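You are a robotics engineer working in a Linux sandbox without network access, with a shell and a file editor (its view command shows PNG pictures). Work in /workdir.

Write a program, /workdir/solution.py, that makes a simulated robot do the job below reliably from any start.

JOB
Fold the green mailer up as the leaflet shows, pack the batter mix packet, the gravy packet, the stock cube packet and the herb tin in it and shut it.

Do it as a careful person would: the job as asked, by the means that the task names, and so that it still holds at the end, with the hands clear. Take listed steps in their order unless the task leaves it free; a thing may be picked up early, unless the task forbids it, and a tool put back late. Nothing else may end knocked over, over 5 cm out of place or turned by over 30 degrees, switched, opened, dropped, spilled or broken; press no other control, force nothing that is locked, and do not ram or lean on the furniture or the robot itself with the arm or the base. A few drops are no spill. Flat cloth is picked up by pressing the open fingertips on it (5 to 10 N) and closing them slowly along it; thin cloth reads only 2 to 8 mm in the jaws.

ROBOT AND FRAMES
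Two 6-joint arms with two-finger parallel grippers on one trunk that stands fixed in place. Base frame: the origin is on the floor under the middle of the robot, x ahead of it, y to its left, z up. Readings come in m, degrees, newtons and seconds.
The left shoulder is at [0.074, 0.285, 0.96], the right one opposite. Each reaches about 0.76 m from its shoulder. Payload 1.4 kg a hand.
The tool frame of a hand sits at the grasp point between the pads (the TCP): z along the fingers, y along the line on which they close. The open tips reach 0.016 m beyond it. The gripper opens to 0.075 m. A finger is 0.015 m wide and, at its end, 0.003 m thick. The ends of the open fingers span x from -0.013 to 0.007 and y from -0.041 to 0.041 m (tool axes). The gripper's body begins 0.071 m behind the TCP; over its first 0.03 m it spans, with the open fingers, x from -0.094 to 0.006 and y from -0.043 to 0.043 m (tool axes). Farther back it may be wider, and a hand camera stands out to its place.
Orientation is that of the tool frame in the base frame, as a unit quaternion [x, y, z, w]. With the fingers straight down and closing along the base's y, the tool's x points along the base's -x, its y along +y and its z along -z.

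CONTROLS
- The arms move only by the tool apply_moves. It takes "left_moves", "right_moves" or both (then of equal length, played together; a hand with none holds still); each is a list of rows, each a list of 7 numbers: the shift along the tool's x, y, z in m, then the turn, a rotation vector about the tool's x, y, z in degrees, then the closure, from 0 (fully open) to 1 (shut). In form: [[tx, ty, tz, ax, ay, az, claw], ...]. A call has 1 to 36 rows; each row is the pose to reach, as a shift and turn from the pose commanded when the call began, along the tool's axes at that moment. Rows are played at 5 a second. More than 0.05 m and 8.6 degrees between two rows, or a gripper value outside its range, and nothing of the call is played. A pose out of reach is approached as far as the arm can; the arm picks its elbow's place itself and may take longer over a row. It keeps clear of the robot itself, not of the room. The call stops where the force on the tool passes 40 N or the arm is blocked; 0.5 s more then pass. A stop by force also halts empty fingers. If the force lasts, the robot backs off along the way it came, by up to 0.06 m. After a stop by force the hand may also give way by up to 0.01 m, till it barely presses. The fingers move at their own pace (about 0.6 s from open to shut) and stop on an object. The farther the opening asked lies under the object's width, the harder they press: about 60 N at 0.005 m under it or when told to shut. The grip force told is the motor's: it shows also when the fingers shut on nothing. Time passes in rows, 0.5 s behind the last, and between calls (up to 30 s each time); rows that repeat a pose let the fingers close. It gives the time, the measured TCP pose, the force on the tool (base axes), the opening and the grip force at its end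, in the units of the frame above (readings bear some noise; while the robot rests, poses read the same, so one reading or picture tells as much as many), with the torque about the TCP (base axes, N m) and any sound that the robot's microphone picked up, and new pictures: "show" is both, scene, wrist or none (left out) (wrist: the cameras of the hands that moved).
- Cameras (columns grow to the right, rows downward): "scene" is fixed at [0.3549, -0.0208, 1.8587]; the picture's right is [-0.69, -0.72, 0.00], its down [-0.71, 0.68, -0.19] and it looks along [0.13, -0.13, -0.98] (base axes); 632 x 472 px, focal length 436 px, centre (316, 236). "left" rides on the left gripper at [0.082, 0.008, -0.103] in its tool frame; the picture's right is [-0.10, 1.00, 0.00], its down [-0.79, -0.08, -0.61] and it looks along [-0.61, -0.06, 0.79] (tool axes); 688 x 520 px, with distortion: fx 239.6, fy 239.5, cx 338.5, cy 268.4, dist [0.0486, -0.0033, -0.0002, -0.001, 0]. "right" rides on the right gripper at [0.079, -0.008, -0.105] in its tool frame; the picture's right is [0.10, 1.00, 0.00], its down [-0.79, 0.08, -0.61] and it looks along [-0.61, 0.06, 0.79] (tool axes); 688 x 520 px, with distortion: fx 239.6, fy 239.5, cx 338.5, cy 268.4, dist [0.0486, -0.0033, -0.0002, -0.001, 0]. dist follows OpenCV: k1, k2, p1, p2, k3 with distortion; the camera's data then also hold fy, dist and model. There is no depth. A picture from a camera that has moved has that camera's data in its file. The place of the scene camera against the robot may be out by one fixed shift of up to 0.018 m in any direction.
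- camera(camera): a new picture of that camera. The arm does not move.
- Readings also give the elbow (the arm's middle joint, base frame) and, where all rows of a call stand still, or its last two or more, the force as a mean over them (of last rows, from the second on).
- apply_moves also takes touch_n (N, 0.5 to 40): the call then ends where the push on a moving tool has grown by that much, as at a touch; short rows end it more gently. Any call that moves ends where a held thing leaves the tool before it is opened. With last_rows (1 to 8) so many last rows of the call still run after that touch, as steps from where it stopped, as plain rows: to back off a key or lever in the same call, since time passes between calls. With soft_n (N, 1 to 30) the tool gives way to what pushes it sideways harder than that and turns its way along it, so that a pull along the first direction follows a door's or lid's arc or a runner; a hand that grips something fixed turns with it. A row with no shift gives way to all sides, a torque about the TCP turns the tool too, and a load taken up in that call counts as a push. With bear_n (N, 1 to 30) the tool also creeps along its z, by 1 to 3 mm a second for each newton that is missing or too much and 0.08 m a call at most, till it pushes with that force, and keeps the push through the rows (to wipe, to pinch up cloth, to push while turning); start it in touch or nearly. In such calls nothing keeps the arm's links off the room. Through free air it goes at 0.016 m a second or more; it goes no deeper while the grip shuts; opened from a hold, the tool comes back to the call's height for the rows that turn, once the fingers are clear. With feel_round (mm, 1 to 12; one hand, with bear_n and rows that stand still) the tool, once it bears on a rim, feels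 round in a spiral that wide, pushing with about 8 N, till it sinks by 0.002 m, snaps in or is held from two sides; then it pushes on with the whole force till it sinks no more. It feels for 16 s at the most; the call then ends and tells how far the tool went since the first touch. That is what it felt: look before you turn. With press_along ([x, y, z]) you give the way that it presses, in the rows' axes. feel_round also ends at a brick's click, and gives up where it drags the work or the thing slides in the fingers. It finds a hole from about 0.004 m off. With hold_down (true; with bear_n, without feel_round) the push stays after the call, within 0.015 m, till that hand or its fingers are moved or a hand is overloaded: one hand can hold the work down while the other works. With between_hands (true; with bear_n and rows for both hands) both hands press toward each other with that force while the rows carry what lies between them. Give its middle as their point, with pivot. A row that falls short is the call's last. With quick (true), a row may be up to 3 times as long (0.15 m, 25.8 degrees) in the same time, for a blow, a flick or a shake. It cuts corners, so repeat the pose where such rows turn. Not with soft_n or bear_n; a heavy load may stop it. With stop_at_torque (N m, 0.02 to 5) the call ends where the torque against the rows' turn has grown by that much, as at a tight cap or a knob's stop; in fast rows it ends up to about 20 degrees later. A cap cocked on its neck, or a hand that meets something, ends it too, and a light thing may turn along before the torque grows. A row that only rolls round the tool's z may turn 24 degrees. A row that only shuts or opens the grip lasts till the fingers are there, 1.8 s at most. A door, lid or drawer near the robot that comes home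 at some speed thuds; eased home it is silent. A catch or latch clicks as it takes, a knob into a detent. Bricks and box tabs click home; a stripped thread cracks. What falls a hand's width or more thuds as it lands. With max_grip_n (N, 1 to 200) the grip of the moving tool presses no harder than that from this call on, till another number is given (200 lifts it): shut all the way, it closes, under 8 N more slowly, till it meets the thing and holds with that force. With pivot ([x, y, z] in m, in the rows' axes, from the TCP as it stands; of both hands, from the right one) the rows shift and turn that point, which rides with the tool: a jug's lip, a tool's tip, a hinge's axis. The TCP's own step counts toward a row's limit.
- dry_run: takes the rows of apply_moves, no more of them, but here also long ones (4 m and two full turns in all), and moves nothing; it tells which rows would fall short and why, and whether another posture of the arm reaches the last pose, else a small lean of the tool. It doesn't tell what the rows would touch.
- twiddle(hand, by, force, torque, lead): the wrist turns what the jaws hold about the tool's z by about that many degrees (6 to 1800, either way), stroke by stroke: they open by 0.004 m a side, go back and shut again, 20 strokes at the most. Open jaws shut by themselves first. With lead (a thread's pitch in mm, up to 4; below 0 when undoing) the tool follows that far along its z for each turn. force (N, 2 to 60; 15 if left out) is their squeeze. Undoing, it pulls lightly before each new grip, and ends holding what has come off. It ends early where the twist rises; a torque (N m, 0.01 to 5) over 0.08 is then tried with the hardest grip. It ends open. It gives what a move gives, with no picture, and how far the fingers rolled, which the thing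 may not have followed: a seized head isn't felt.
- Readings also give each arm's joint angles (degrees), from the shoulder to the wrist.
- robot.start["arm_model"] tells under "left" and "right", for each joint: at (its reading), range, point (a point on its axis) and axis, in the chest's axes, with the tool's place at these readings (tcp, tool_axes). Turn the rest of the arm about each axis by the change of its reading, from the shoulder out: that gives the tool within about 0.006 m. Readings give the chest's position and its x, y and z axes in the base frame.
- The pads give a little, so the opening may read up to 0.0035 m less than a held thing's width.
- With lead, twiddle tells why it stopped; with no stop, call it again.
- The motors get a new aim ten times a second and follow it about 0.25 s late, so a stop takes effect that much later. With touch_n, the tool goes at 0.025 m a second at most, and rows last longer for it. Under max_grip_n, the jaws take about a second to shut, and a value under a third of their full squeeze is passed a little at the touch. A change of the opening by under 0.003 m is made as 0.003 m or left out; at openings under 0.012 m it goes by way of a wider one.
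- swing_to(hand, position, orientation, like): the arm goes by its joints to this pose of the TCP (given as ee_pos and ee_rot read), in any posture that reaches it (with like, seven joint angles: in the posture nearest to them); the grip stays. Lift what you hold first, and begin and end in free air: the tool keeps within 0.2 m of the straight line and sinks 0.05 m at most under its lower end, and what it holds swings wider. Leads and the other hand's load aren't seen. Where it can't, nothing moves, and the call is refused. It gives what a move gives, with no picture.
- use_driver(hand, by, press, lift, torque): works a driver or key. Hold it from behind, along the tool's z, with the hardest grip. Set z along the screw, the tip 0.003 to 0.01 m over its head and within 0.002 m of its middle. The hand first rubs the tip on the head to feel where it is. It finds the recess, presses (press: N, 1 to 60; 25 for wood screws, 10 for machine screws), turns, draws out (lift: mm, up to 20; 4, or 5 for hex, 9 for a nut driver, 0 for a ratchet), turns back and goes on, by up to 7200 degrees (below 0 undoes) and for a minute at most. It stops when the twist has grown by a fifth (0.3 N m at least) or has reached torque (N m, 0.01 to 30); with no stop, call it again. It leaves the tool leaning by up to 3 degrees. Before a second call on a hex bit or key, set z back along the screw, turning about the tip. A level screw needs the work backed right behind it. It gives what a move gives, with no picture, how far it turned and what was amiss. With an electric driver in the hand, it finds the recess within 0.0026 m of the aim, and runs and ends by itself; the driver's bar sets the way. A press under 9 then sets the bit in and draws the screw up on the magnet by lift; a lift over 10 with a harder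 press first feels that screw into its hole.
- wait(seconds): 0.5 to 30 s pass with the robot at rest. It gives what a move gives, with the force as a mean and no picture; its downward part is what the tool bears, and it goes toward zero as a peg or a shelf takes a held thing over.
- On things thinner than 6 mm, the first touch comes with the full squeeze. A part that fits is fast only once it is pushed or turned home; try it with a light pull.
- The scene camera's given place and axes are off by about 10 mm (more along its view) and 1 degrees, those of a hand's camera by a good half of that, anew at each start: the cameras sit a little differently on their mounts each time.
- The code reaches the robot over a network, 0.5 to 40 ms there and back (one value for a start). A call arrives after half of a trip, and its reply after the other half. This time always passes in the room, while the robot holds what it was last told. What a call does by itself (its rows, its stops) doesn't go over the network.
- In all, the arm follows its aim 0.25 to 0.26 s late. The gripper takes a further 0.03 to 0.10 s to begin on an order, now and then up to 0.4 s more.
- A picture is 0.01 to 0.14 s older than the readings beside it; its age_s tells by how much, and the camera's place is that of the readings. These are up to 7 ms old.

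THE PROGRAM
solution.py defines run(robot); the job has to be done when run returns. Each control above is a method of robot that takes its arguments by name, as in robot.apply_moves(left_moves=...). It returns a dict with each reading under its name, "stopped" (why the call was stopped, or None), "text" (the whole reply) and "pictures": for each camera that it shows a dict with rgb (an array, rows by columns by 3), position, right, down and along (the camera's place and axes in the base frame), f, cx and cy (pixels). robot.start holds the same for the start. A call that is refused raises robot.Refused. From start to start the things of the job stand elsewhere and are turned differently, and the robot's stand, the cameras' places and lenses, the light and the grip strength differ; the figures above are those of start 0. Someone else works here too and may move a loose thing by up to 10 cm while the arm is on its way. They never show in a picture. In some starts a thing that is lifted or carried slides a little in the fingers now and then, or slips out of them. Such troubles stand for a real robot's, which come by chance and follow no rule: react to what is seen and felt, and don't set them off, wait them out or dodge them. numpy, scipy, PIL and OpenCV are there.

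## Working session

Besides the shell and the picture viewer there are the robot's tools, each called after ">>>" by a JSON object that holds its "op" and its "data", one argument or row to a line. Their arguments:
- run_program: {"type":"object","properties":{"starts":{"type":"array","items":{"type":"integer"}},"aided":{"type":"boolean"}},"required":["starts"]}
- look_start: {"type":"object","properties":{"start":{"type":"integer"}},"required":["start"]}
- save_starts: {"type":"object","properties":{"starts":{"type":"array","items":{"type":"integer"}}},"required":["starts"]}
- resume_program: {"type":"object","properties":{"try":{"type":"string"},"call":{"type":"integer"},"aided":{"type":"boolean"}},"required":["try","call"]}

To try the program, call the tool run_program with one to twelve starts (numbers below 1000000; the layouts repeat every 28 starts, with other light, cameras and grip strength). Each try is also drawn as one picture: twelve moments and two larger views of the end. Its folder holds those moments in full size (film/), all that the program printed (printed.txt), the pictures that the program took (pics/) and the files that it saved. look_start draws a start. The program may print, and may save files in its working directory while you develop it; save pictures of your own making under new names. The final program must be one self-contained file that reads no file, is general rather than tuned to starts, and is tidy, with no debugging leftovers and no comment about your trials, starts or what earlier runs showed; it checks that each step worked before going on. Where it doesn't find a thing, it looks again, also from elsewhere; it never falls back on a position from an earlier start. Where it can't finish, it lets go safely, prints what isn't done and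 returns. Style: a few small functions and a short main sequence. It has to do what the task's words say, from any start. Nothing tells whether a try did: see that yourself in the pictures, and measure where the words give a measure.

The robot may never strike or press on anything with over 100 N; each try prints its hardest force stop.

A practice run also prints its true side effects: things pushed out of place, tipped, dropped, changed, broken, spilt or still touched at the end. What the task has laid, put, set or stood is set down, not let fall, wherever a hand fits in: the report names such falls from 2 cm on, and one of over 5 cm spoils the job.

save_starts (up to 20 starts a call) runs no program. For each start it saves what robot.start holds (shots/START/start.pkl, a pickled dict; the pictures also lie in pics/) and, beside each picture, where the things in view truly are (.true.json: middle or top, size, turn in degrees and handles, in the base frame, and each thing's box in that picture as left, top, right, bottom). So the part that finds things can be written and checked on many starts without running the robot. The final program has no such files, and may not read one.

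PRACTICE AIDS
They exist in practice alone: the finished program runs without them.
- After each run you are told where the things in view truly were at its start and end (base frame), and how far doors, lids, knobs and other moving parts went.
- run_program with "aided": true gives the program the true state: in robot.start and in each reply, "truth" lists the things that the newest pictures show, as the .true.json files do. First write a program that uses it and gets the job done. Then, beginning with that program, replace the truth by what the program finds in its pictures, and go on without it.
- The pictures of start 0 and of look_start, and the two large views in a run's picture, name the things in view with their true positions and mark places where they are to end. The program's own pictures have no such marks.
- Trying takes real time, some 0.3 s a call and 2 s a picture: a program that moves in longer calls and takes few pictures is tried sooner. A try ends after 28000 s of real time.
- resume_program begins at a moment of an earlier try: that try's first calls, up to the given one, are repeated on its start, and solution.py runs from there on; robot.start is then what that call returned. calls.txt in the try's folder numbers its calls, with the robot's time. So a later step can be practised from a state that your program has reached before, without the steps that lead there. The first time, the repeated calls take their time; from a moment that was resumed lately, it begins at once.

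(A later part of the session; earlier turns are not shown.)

View /workdir/view/o.png

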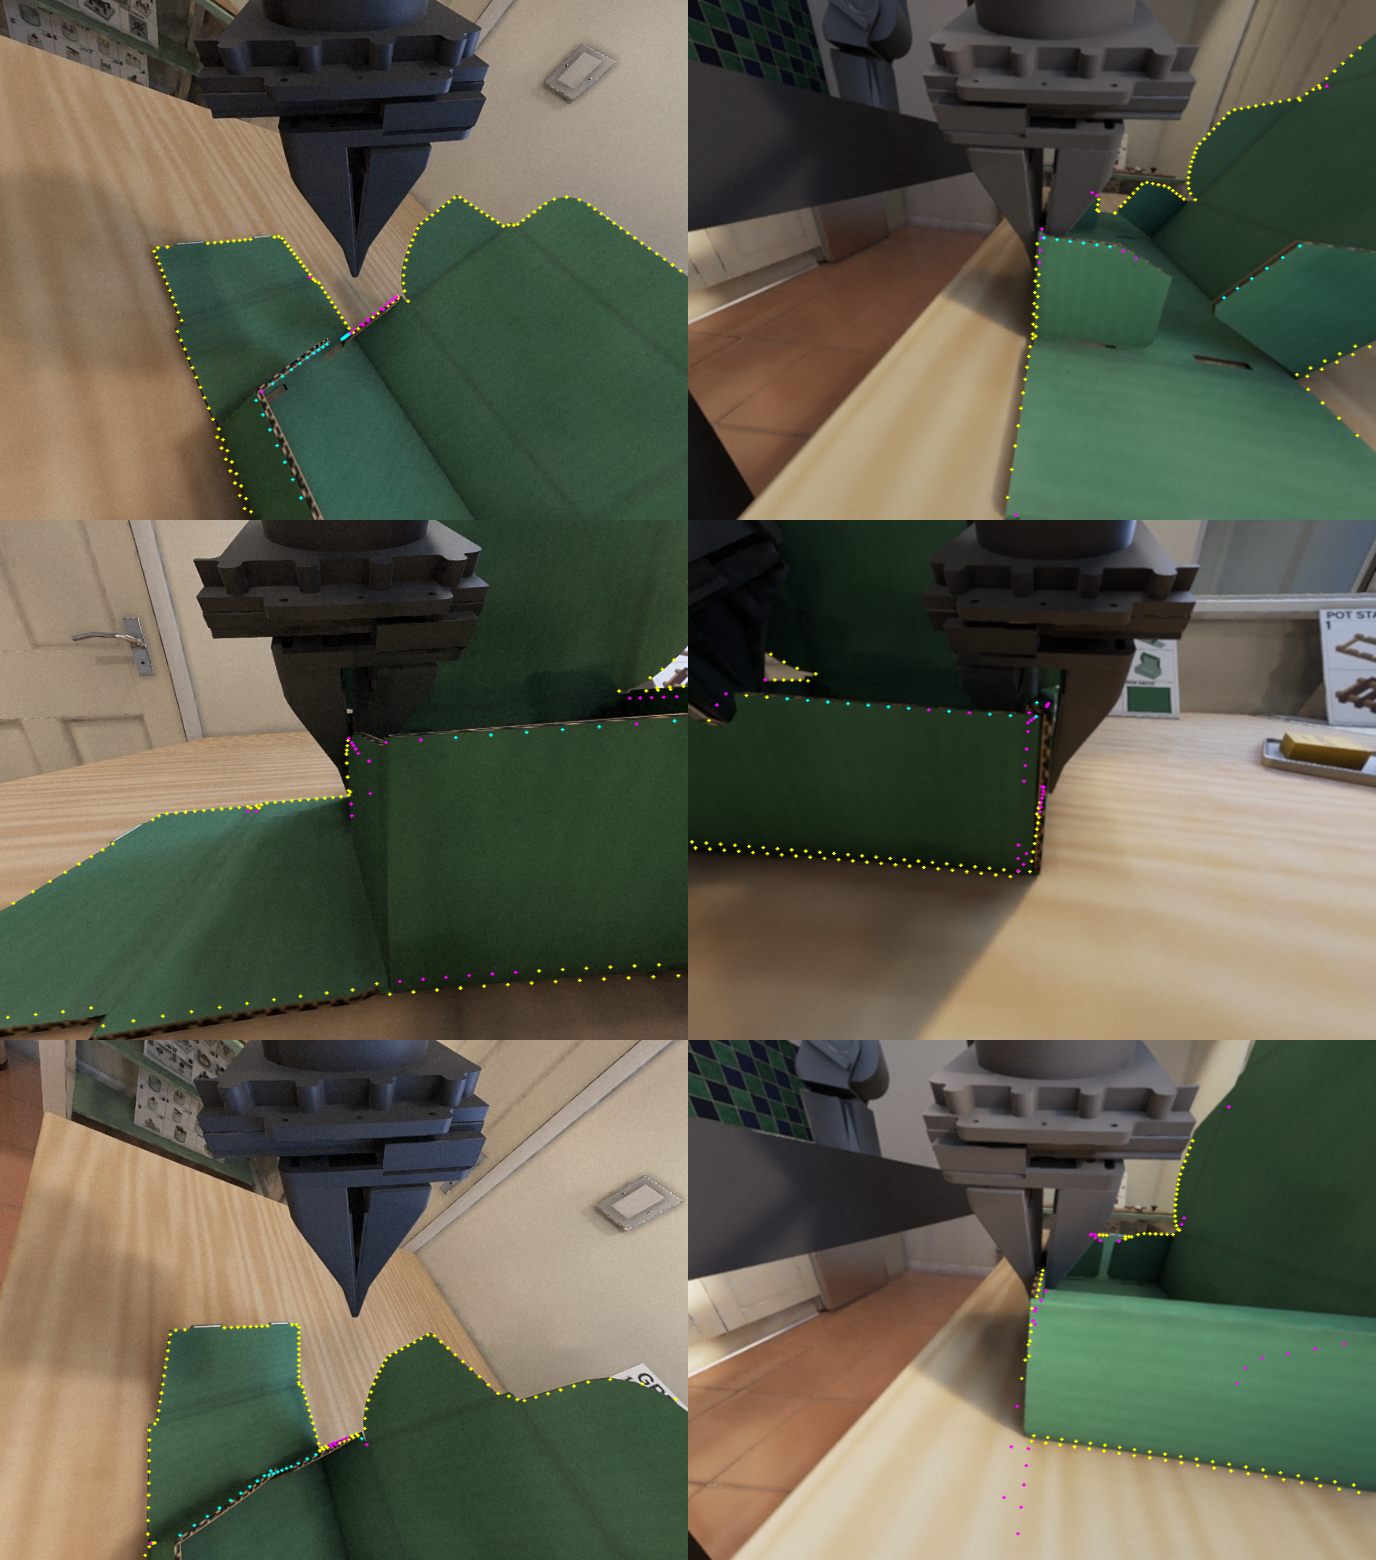

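```bash
cd /workdir; wc -l src/* dev/*.py; cat src/a_base.py
```

```text
   171 src/a_base.py
   116 src/b_model.py
   275 src/c_track.py
    59 dev/boxm.py
    19 dev/cam.py
    69 dev/capfit.py
    22 dev/col.py
   562 dev/core.py
    28 dev/errfit.py
    50 dev/fit0.py
    10 dev/jl.py
    46 dev/kin.py
   258 dev/lib.py
    41 dev/mock.py
    15 dev/mont.py
   479 dev/ops.py
   103 dev/plan.py
    17 dev/refine.py
    20 dev/vis.py
  2360 total
"""Fold the green mailer, pack the three packets and the herb tin in it, and shut it.

A model of the mailer's panels is fitted to the pictures. The fit tells where the mailer
lies, how far each crease is folded, and how far the arms are off their readings. Each
step is planned from that fit, checked with new pictures, and repeated if it fell short.

Lengths are in mm, angles in degrees and forces in N. In the mailer's frame the origin
lies on the table under the middle of its floor, x points to its right wall and y to its lid.
"""
import re
from collections import namedtuple

import cv2
import numpy as np
from scipy.ndimage import map_coordinates
from scipy.optimize import least_squares
from scipy.spatial.transform import Rotation

TABLE = 740.0
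SIDE = {'left': -1, 'right': 1}
OTHER = {'left': 'right', 'right': 'left'}


class Unfinished(Exception):
    """A step that can't be done."""


# ---------------------------------------------------------------- geometry

def vec(*values):
    return np.array(values, float)


def unit(v):
    return v / (np.linalg.norm(v, axis=-1, keepdims=True) + 1e-12)


def cos(angle):
    return np.cos(np.radians(angle))


def sin(angle):
    return np.sin(np.radians(angle))


def atan(y, x):
    return np.degrees(np.arctan2(y, x))


def heading(angle):
    return vec(cos(angle), sin(angle), 0)


def turn(rotation_vector):
    return cv2.Rodrigues(np.radians(np.array(rotation_vector, float)))[0]


def turn_between(a, b):
    """The rotation vector, in a's axes, that takes orientation a to b."""
    return np.degrees(cv2.Rodrigues(a.T @ b)[0].ravel())


def rx(angle):
    return turn([angle, 0, 0])


def rz(angle):
    return turn([0, 0, angle])


def blend(a, b, share):
    return a @ turn(share * turn_between(a, b))


UP = vec(0, 0, 1)
FINGERS_DOWN = np.diag([-1.0, 1, -1])


def lean(roll, toward=0, tilt=0):
    """Fingers down, their sloping side facing `roll`, their tips swung `toward` a heading."""
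    return turn(np.cross(heading(toward), UP) * tilt) @ rz(roll) @ FINGERS_DOWN


# ---------------------------------------------------------------- the arms' build

JOINT_LOW = vec(-148, -88, 2, -88, 2, -118)
JOINT_HIGH = vec(173, 118, 175, 88, 178, 118)
JOINT_ZERO = vec(0, 0, 90, 90, 90, 0)
JOINT_POINTS = vec((60, 0, 919.1), (80, 0, 960), (80, 0, 1224), (325, 0, 1284), (325, 0, 1210), (325, 0, 1174.7))
JOINT_STIFFNESS = vec(80, 80, 80, 10, 10, 10) * 1000 * np.pi / 180    # N mm a degree
FINGERTIP = vec(-3, 0, 16)
FULL_GAP = 75.0

Posture = namedtuple('Posture', 'tcp rot points axes')


def posture(hand, joints):
    """The tool's pose and the joints' axes in the base frame."""
    s = -SIDE[hand]
    shoulder = vec(0, 300 * s, 0)
    rest_axes = vec((0, 0, -s), (0, 1, 0), (0, 1, 0), (0, 1, 0), (s, 0, 0), (0, 0, s))
    rot, shift, points, axes = np.eye(3), shoulder, [], []
    for point, axis, angle in zip(JOINT_POINTS, rest_axes, joints - JOINT_ZERO):
        points.append(rot @ point + shift)
        axes.append(rot @ axis)
        rot = rot @ turn(axis * angle)
        shift = points[-1] - rot @ point
    return Posture(rot @ vec(281, 0, 1043.7) + shift, rot @ FINGERS_DOWN, np.array(points), np.array(axes))


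def joints_for(hand, tcp, rot):
    """The joint angles of a tool pose. Those of a pose out of reach lie outside their range."""
    s = -SIDE[hand]
    wrist = tcp + rot @ vec(-44, 0, -166.3) - vec(60, 300 * s, 960)
    azimuth = atan(wrist[1], wrist[0])
    m = rz(-azimuth) @ rot @ FINGERS_DOWN
    pitch, swing, roll = atan(m[0, 2], m[2, 2]), atan(-m[1, 2], np.hypot(m[1, 0], m[1, 1])), atan(m[1, 0], m[1, 1])
    out, up = np.hypot(*wrist[:2]) - 20 + 74 * sin(pitch), wrist[2] + 74 * cos(pitch)
    upper, fore = 264, np.hypot(245, 60)
    elbow = np.degrees(np.arccos(np.clip((out ** 2 + up ** 2 - upper ** 2 - fore ** 2) / (2 * upper * fore), -1, 1)))
    lift = atan(out, up) - atan(fore * sin(elbow), upper + fore * cos(elbow))
    bend = elbow + atan(60, 245) if elbow > 0 else upper + fore - np.hypot(out, up)
    return vec(-s * azimuth, lift, bend, pitch - lift - bend + 180, 90 + s * swing, s * roll)


def joint_room(joints):
    """How far the nearest joint is from its limit; a stretched elbow counts as one."""
    return min((joints - JOINT_LOW).min(), (JOINT_HIGH - joints).min(), joints[2] - 25)


def nearest_joints(hand, place, rot, point):
    """Joint angles that bring a point of the tool to a place, giving up some lean if need be."""
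    joints = joints_for(hand, place - rot @ point, rot)
    if joint_room(joints) >= 2:
        return joints

    def miss(q):
        pose = posture(hand, q)
        return np.r_[pose.tcp + pose.rot @ point - place, 0.3 * turn_between(pose.rot, rot)]

    low, high = JOINT_LOW + vec(2, 2, 25, 2, 2, 2), JOINT_HIGH - 2
    return least_squares(miss, np.clip(joints, low + 1, high - 1), bounds=(low, high), max_nfev=30).x


def weight_torques(hand, joints):
    """What the arm's own weight loads each joint with, in N m."""
    pose = posture(hand, joints)
    p = pose.points
    links = ((1.2, (p[1] + p[2]) / 2), (1.0, (p[2] + p[3]) / 2), (0.45, p[4]), (0.4, p[5]),
             (0.6, pose.tcp + pose.rot @ vec(-40, 0, -110)))
    levers = np.cross(pose.axes, UP)
    torques = np.zeros(6)
    for carried_by, (mass, middle) in enumerate(links, 2):
        torques[:carried_by] += mass * 9.81e-3 * np.sum((middle - p) * levers, axis=1)[:carried_by]
    return torques


def arm_balls(hand, joints, gap):
    """Middles and radii of balls that fill the arm. The last three are its camera and bracket."""
    pose = posture(hand, joints)
    p = pose.points
    limbs = [*np.linspace(p[1], p[2], 6), *np.linspace(p[2], p[3], 6)[1:], p[4] + 30 * -SIDE[hand] * pose.axes[4]]
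    tool = [(-44, 0, z, 38) for z in (-165, -135)]
    tool += [(x, y, -90, 26) for x in (-72, -44, -16) for y in (-28, 28)]
    for s in (-1, 1):
        tool += [(x, s * (gap / 2 + y), z, r) for x, y, z, r in
                 ((-3, 1, 11, 6), (-6, 1, 0, 9), (-11, 1, -14, 13), (-10, 4, -34, 16), (-28, 4, -36, 16),
                  (-12, 8, -58, 18), (-44, 8, -60, 18))]
    tool = np.array(tool + [(25, 0, -112, 16), (52, 0, -118, 16), (86, 0, -112, 28)])
    middles = np.r_[limbs, pose.tcp + tool[:, :3] @ pose.rot.T]
    return middles, np.r_[np.full(len(limbs), 46), tool[:, 3]]
```

```bash
cd /workdir; cat src/b_model.py src/c_track.py
```

```text
# ---------------------------------------------------------------- the mailer's build

CARD = 3.0
Panel = namedtuple('Panel', 'parent hinge outward outline')


def make_panels():
    """The flat blank, with each panel after the one that it hangs on."""
    def whole(half):
        return half + [(-x, y) for x, y in half[::-1]]

    ear = [(105, 69), (162, 69), (166, 73), (166, 113.5), (141, 126), (105, 128.5)]
    wing = [(96.5, 133), (112, 139), (125, 149), (140, 167), (152.3, 188), (152.3, 234), (96.5, 254)]
    panels = {
        'floor': Panel(None, (0, 0), 0, whole([(108, -66.5), (108, 66.5)])),
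        'front': Panel('floor', (0, -66.5), -90,
                       whole([(0, -120.5), (7.4, -123.6), (10.5, -131), (105, -131), (105, -66.5)])),
        'back': Panel('floor', (0, 66.5), 90, whole([(105, 66.5), (105, 131)])),
        'lid': Panel('back', (0, 131), 90, whole([(96.5, 131), (96.5, 260.7)])),
        'tuck': Panel('lid', (0, 260.7), 90, whole([(92, 260.7), (92, 299), (89, 309), (82, 316), (72, 319)])),
    }
    for hand, s in SIDE.items():
        for name, parent, hinge, outline in (
                ('front ear', 'front', 105, [(x, -y) for x, y in ear[::-1]]),
                ('back ear', 'back', 105, ear),
                ('wing', 'lid', 96.5, wing),
                ('outer', 'floor', 108, [(108, -67.3), (173.3, -67.3), (173.3, 67.3), (108, 67.3)]),
                ('top', hand + ' outer', 173.3, [(173.3, -63), (180, -63), (180, 63), (173.3, 63)]),
                ('inner', hand + ' top', 180, [(180, -63), (243, -60), (243, 60), (180, 63)])):
            panels[f'{hand} {name}'] = Panel(parent, (s * hinge, 0), 90 - 90 * s,
                                             [(s * x, y) for x, y in outline[::s]])
    return panels


PANELS = make_panels()
CREASES = list(PANELS)[1:]
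MAP_ORIGIN, MAP_SCALE = vec(260, 140), 2


def hangs_on(name, crease):
    return name is not None and (name == crease or hangs_on(PANELS[name].parent, crease))


def make_panel_map():
    """The flat blank as a picture of panel numbers, with -1 where there is no card."""
    picture = np.full((470 * MAP_SCALE, 520 * MAP_SCALE), -1, np.int16)
    for number, panel in enumerate(PANELS.values()):
        cv2.fillPoly(picture, [np.int32(np.round((panel.outline + MAP_ORIGIN) * MAP_SCALE))], number)
    return picture


PANEL_MAP = make_panel_map()
MOVED_BY = np.array([[hangs_on(name, crease) for crease in CREASES] for name in PANELS])


def panel_at(flat):
    """The numbers of the panels at points of the flat blank."""
    cell = np.clip((flat[..., :2] + MAP_ORIGIN) * MAP_SCALE + 0.5, 0, vec(*PANEL_MAP.shape[::-1]) - 1).astype(int)
    return PANEL_MAP[cell[..., 1], cell[..., 0]]


Rim = namedtuple('Rim', 'panel flat outward cut')


def make_rim(spacing=6):
    """Points along the panels' outlines; `cut` marks those on an open cut edge."""
    rows = []
    for number, panel in enumerate(PANELS.values()):
        corners = np.c_[panel.outline, np.zeros(len(panel.outline))]
        for a, b in zip(corners, np.roll(corners, -1, axis=0)):
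            count = int(np.linalg.norm(b - a) / spacing)
            rows += [(number, a + (b - a) * (k + 0.5) / count, np.cross(unit(b - a), UP)) for k in range(count)]
    panel, flat, outward = map(np.array, zip(*rows))
    tab = (abs(flat[:, 0]) > 242) & (abs(abs(flat[:, 1]) - 35) < 14)
    return Rim(*(part[~tab] for part in (panel, flat, outward, panel_at(flat + outward) < 0)))


RIM = make_rim()


class Shape:
    """The mailer with its creases at given angles: for each panel, flat points map to rot @ point + shift."""

    def __init__(self, angles, origin=vec(0, 0, 0), yaw=0.0):
        placed = {'floor': (rz(yaw), origin + UP * CARD / 2)}
        self.hinges = []
        for name in CREASES:
            panel = PANELS[name]
            rot, shift = placed[panel.parent]
            hinge, axis = vec(*panel.hinge, 0), heading(panel.outward - 90)
            folded = rot @ turn(axis * angles.get(name, 0))
            placed[name] = (folded, shift + (rot - folded) @ hinge)
            self.hinges.append((rot @ hinge + shift, rot @ axis))
        self.placed = placed
        self.rots, self.shifts = map(np.array, zip(*placed.values()))

    def point(self, name, x, y, inward=0.0):
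        """A point of the flat blank, `inward` off the middle of the card toward its inner face."""
        rot, shift = self.placed[name]
        return rot @ vec(x, y, inward) + shift

    def inward(self, name):
        return self.placed[name][0][:, 2]

    def outlines(self):
        return [np.array([self.point(name, *corner) for corner in panel.outline]) for name, panel in PANELS.items()]

    def first_hit(self, eye, targets):
        """Where the rays from the eye meet card, as a share of the way to their targets."""
        start = np.einsum('pij,pi->pj', self.rots, eye - self.shifts)[:, None]
        rays = (targets - eye) @ self.rots
        share = -start[..., 2] / (rays[..., 2] + 1e-9)
        on_card = panel_at(start + share[..., None] * rays) == np.arange(len(PANELS))[:, None]
        return np.where(on_card & (share > 0), share, np.inf).min(axis=0)


# ---------------------------------------------------------------- pictures

Lens = namedtuple('Lens', 'eye axes')
Edges = namedtuple('Edges', 'panel points across open')


def greenness(rgb):
    """Above 0.06 on the mailer's faces; below it on wood, on grey things and on the card's cut edges."""
    red, green, blue = cv2.split(cv2.GaussianBlur(rgb.astype(np.float32), (0, 0), 0.7))
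    return (green - np.maximum(red, 0.88 * blue)) / (green + red + 20)


def twists(points, axes):
    """The motions (shift of the base frame's origin, turn) made by a degree about each axis."""
    return np.radians(np.c_[np.cross(points, axes), axes])


def pose_twists(place, axes):
    return np.r_[np.c_[axes.T, np.zeros((3, 3))], twists(np.tile(place, (3, 1)), axes.T)]


def read_pose(reply, hand):
    return vec(*reply[hand + '_ee_pos']) * 1000, Rotation.from_quat(reply[hand + '_ee_rot']).as_matrix()


def read_joints(reply, hand):
    return joints_for(hand, *read_pose(reply, hand))


class View:
    """A picture with the readings that go with it."""

    def __init__(self, camera, picture, reply):
        self.camera, self.rgb = camera, picture['rgb']
        self.green = greenness(self.rgb)
        self.focal = vec(picture['f'], picture.get('fy', picture['f']))
        self.centre = vec(picture['cx'], picture['cy'])
        self.distortion = vec(*picture.get('dist', np.zeros(5)))
        axes = Rotation.from_matrix(vec(picture['right'], picture['down'], picture['along']).T).as_matrix()
        self.given = Lens(vec(*picture['position']) * 1000, axes)
        self.joints = {hand: read_joints(reply, hand) for hand in SIDE}
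        self.gaps = {hand: reply[hand + '_finger_gap'] * 1000 for hand in SIDE}

    def pixels(self, lens, points):
        local = (points - lens.eye) @ lens.axes
        flat = local[..., :2] / np.maximum(local[..., 2:], 1)
        k1, k2, p1, p2, _ = self.distortion
        square = np.minimum(np.sum(flat ** 2, axis=-1, keepdims=True), 6)
        bent = flat * (1 + k1 * square + k2 * square ** 2 + 2 * np.clip(flat, -3, 3) @ [[p2], [p1]]) + square * [p2, p1]
        return bent * self.focal + self.centre

    def on_level(self, lens, pixels, height):
        """The points at a height over the table that these pixels show."""
        flat = cv2.undistortPoints(((pixels - self.centre) / self.focal).reshape(-1, 1, 2), np.eye(3), self.distortion)
        rays = np.c_[flat[:, 0], np.ones(len(flat))] @ lens.axes.T
        return lens.eye + rays * (TABLE + height - lens.eye[2]) / np.minimum(rays[:, 2:], -1e-3)

    def holds(self, pixels, margin=4):
        return np.all((pixels > margin) & (pixels < vec(*self.green.shape[::-1]) - margin), axis=-1)

    def green_at(self, pixels):
        return map_coordinates(self.green, [pixels[..., 1], pixels[..., 0]], order=1, mode='nearest')

    def edges(self, lens, shape, balls, chosen=slice(None)):
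        """The points of the rim at which green should end in this picture.

        `across` is a step of about a pixel off the card; `open` marks those with no card behind.
        """
        panel, flat, outward, cut = (part[chosen] for part in RIM)
        rots = shape.rots[panel]
        points = np.einsum('nij,nj->ni', rots, flat) + shape.shifts[panel]
        outward, normal = np.einsum('nij,nj->ni', rots, outward), rots[:, :, 2]
        normal = normal * np.sign(np.sum(normal * (lens.eye - points), axis=1, keepdims=True))
        points = points + normal * CARD / 2
        reach = np.linalg.norm(points - lens.eye, axis=1)
        sight = (points - lens.eye) / reach[:, None]
        across = unit(np.cross(sight, np.cross(normal, outward)))
        across *= np.sign(np.sum(across * outward, axis=1, keepdims=True))
        pixel = reach / self.focal[0]
        cut_width = -CARD * np.sum(across * normal, axis=1) / pixel
        across *= pixel[:, None]
        is_open = np.isinf(shape.first_hit(lens.eye, points + across * (3 + 4 / pixel[:, None])))
        seen = self.holds(self.pixels(lens, points)) & (sight @ lens.axes[:, 2] > 0.3)
        seen &= is_open | (cut & (cut_width > 1.2))
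        seen &= (1 - shape.first_hit(lens.eye, points)) * reach < 1
        seen &= np.isfinite(shape.first_hit(lens.eye, points - across * (2 + 1 / pixel[:, None])))
        middles, radii = balls
        along = np.clip(sight @ (middles - lens.eye).T, 0, reach[:, None])
        seen &= np.all(np.linalg.norm(lens.eye + along[..., None] * sight[:, None] - middles, axis=2) > radii, axis=1)
        return Edges(panel[seen], points[seen], across[seen], is_open[seen])

    def edge_strength(self, lens, edges, radius):
        """Steps across each edge, and how plainly green ends at each of them."""
        start = self.pixels(lens, edges.points)
        step = self.pixels(lens, edges.points + edges.across) - start
        steps = np.arange(-radius - 6, radius + 6.01, 0.5)
        line = start[:, None] + steps[:, None] * step[:, None]
        aside = step[:, None, ::-1] * [1.5, -1.5]
        green = sum(self.green_at(line + k * aside) for k in (-1, 0, 1)) / 3
        at = np.arange(12, len(steps) - 12)
        plain = (green[:, at - 5] > 0.06) & (np.minimum(green[:, at + 2], green[:, at + 4]) < 0.07)
        plain &= ~edges.open[:, None] | (green[:, at + 11] < 0.06)
        return steps[at], np.where(plain, np.maximum(green[:, at - 2] - green[:, at + 2], 0), 0)


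# ---------------------------------------------------------------- fitting the model to pictures

ARM_DOUBTS = {
    'offset': vec(1.2, 3, 3, 3.5, 1.5, 1.5),            # of each joint's reading
    'sag': vec(1e-3, 0.12, 0.12, 0.5, 0.5, 0.5),        # degrees for each N m of the arm's weight
    'local': vec(0.15, 0.2, 0.2, 0.3, 0.3, 0.3),        # what holds only near the posture last seen
    'mount': vec(2.5, 2.5, 2.5, 0.5, 0.5, 0.5),         # of the hand's camera, in the tool's axes
}
LOCAL_RANGE = 60.0


class Tracker:
    """A Kalman filter over the mailer's place and creases and the errors of the cameras and arms."""

    def __init__(self):
        doubts = {'place': vec(30, 30, 10), 'scene': vec(14, 14, 20, 1, 1, 1)}
        doubts.update({name: vec(0.3) for name in CREASES})
        doubts.update({f'{hand} {name}': doubt for hand in SIDE for name, doubt in ARM_DOUBTS.items()})
        ends = np.cumsum([len(doubt) for doubt in doubts.values()])
        self.part = {name: slice(end - len(doubt), end) for (name, doubt), end in zip(doubts.items(), ends)}
        self.state = np.zeros(ends[-1])
        self.cover = np.diag(np.concatenate(list(doubts.values())) ** 2)
        self.seen_at = {hand: np.zeros(6) for hand in SIDE}

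    def __getitem__(self, name):
        return self.state[self.part[name]]

    def assume(self, name, value, doubt):
        part = self.part[name]
        self.state[part] = value
        self.cover[part, :] = self.cover[:, part] = 0
        self.loosen(name, doubt)

    def loosen(self, name, doubt):
        part = self.part[name]
        self.cover[part, part] += np.diag(np.atleast_1d(doubt) ** 2)

    def doubt(self, name):
        return np.sqrt(np.diag(self.cover)[self.part[name]])

    def angles(self):
        return {name: self[name][0] for name in CREASES}

    def frame(self):
        x, y, yaw = self['place']
        return vec(x, y, TABLE), yaw

    def shape(self, changes=()):
        return Shape({**self.angles(), **dict(changes)}, *self.frame())

    def nearness(self, hand, joints):
        return np.exp(-np.linalg.norm(joints - self.seen_at[hand]) / LOCAL_RANGE)

    def joint_errors(self, hand, joints):
        return (self[hand + ' offset'] + self[hand + ' sag'] * weight_torques(hand, joints)
                + self[hand + ' local'] * self.nearness(hand, joints))

    def lens(self, view):
        """The camera's true pose, and how it moves with each number of the state."""
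        motions = np.zeros((len(self.state), 6))
        hand = view.camera
        if hand == 'scene':
            error = self['scene']
            lens = Lens(view.given.eye + view.given.axes @ error[:3], view.given.axes @ turn(error[3:]))
            motions[self.part['scene']] = pose_twists(*lens)
            return lens, motions
        joints, error = view.joints[hand], self[hand + ' mount']
        read, true = posture(hand, joints), posture(hand, joints + self.joint_errors(hand, joints))
        lens = Lens(true.tcp + true.rot @ (read.rot.T @ (view.given.eye - read.tcp) + error[:3]),
                    true.rot @ turn(error[3:]) @ read.rot.T @ view.given.axes)
        by_joint = twists(true.points, true.axes)
        motions[self.part[hand + ' offset']] = motions[self.part[hand + ' local']] = by_joint
        motions[self.part[hand + ' sag']] = by_joint * weight_torques(hand, joints)[:, None]
        motions[self.part[hand + ' mount']] = pose_twists(lens.eye, true.rot)
        return lens, motions

    def balls(self, view):
        """What the arms hide from this camera."""
        middles, radii = [], []
        for hand, joints in view.joints.items():
            balls = arm_balls(hand, joints + self.joint_errors(hand, joints), view.gaps[hand])
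            keep = slice(-3 if hand == view.camera else None)
            middles.append(balls[0][keep])
            radii.append(balls[1][keep] + (1 if hand == view.camera else 6))
        return np.concatenate(middles), np.concatenate(radii)

    def take_in(self, view):
        """Forget as much of an arm's local error as it has moved since its last picture."""
        hand = view.camera
        if hand in SIDE:
            kept = 0.9 * self.nearness(hand, view.joints[hand])
            part = self.part[hand + ' local']
            self.state[part] *= kept
            self.cover[part, :] *= kept
            self.cover[:, part] *= kept
            self.loosen(hand + ' local', ARM_DOUBTS['local'] * np.sqrt(1 - kept ** 2))
            self.seen_at[hand] = view.joints[hand]

    def measure(self, view, shape, widest):
        """For each edge that was found: how far off it is, how that changes with the state, and its noise."""
        lens, camera_motions = self.lens(view)
        edges = view.edges(lens, shape, self.balls(view))
        pixel = np.linalg.norm(edges.across, axis=1)
        pull = edges.across / pixel[:, None] ** 2
        wrench = np.c_[pull, np.cross(edges.points, pull)]
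        slopes = -wrench @ camera_motions.T
        slopes[:, self.part['place']] = wrench @ pose_twists(self.frame()[0], np.eye(3))[[0, 1, 5]].T
        creases = slice(self.part[CREASES[0]].start, self.part[CREASES[-1]].stop)
        slopes[:, creases] = wrench @ twists(*map(np.array, zip(*shape.hinges))).T * MOVED_BY[edges.panel]
        noise = np.hypot(0.4, 0.7 / pixel)
        radius = np.minimum(3 * np.sqrt(np.sum(slopes @ self.cover * slopes, axis=1)), widest) + 2.5 * noise
        steps, strength = view.edge_strength(lens, edges, int(radius.max(initial=1)) + 2)
        nearby = np.clip(1 - (steps / radius[:, None]) ** 2, 0, 1)
        best = np.argmax((np.minimum(strength, 0.06) + 0.1 * strength) * nearby, axis=1)
        peak = strength ** 2 * (abs(steps - steps[best, None]) <= 2)
        found = (strength * (nearby > 0)).max(axis=1, initial=0) > 0.035
        off = peak @ steps / (peak.sum(axis=1) + 1e-12)
        return off[found], slopes[found], noise[found], len(found)

    def refine(self, views):
        """Fit the state to the views. Gives how many edges then agree, and how many should."""
        prior, information = self.state.copy(), np.linalg.inv(self.cover)
        for widest in (45, 45, 32, 22, 14, 9, 5, 3, 1.5, 1):
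            shape = self.shape()
            *parts, expected = zip(*(self.measure(view, shape, widest) for view in views))
            off, slopes, noise = map(np.concatenate, parts)
            change = np.zeros(len(prior))
            for spread in (widest, widest / 3, widest / 6):
                rest = off - slopes @ change
                scale = np.hypot(noise, spread / 2)
                weights = 1 / (8 * scale ** 2 * (1 + (rest / (1.5 * scale)) ** 2))
                total = information + slopes.T * weights @ slopes
                change = np.linalg.solve(total, slopes.T * weights @ off + information @ (prior - self.state))
            self.state = self.state + change
        self.cover = np.linalg.inv(total)
        return int(np.sum(abs(off - slopes @ change) < 2 * noise + 0.5)), sum(expected)

    def agreement(self, views, crease, choices):
        """How well the pictures bear out each choice of angles for a crease and those that hang on it."""
        chosen = MOVED_BY[RIM.panel, CREASES.index(crease)]
        shapes = [self.shape(choice) for choice in choices]
        scores = np.zeros(len(choices))
        for view in views:
            lens, balls = self.lens(view)[0], self.balls(view)
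            for k, shape in enumerate(shapes):
                edges = view.edges(lens, shape, balls, chosen)
                steps, strength = view.edge_strength(lens, edges, 7)
                slack = 1.2 + 2.5 / np.linalg.norm(edges.across, axis=1, keepdims=True)
                hits = np.minimum(strength / 0.05, 1) * np.clip(1.5 - abs(steps) / slack, 0, 1)
                scores[k] += np.sum(hits.max(axis=1, initial=0) - 0.4)
        return scores

    def search(self, view, yaws):
        """Look for the mailer's outline all over the scene camera's picture."""
        lens, _ = self.lens(view)
        evidence = np.float32((view.green > 0.07) * 1.0 - (view.green < -0.04))
        evidence = cv2.copyMakeBorder(evidence, *[80] * 4, cv2.BORDER_CONSTANT)
        origin, best = self.frame()[0], []
        for yaw in yaws:
            outlines = [view.pixels(lens, outline) for outline in Shape(self.angles(), origin, yaw).outlines()]
            low, high = np.concatenate(outlines).min(axis=0), np.concatenate(outlines).max(axis=0)
            stamp = np.zeros(np.int32(high - low + 2)[::-1], np.float32)
            for outline in outlines:
                cv2.fillPoly(stamp, [np.int32(outline - low + 0.5)], 1)
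            _, score, _, corner = cv2.minMaxLoc(cv2.matchTemplate(evidence, stamp, cv2.TM_CCORR))
            best.append((score, yaw, *(view.pixels(lens, origin) - low + corner - 80)))
        _, yaw, *pixel = max(best)
        self.assume('place', [*view.on_level(lens, vec(*pixel), 0)[0, :2], yaw], vec(20, 20, 5))
```

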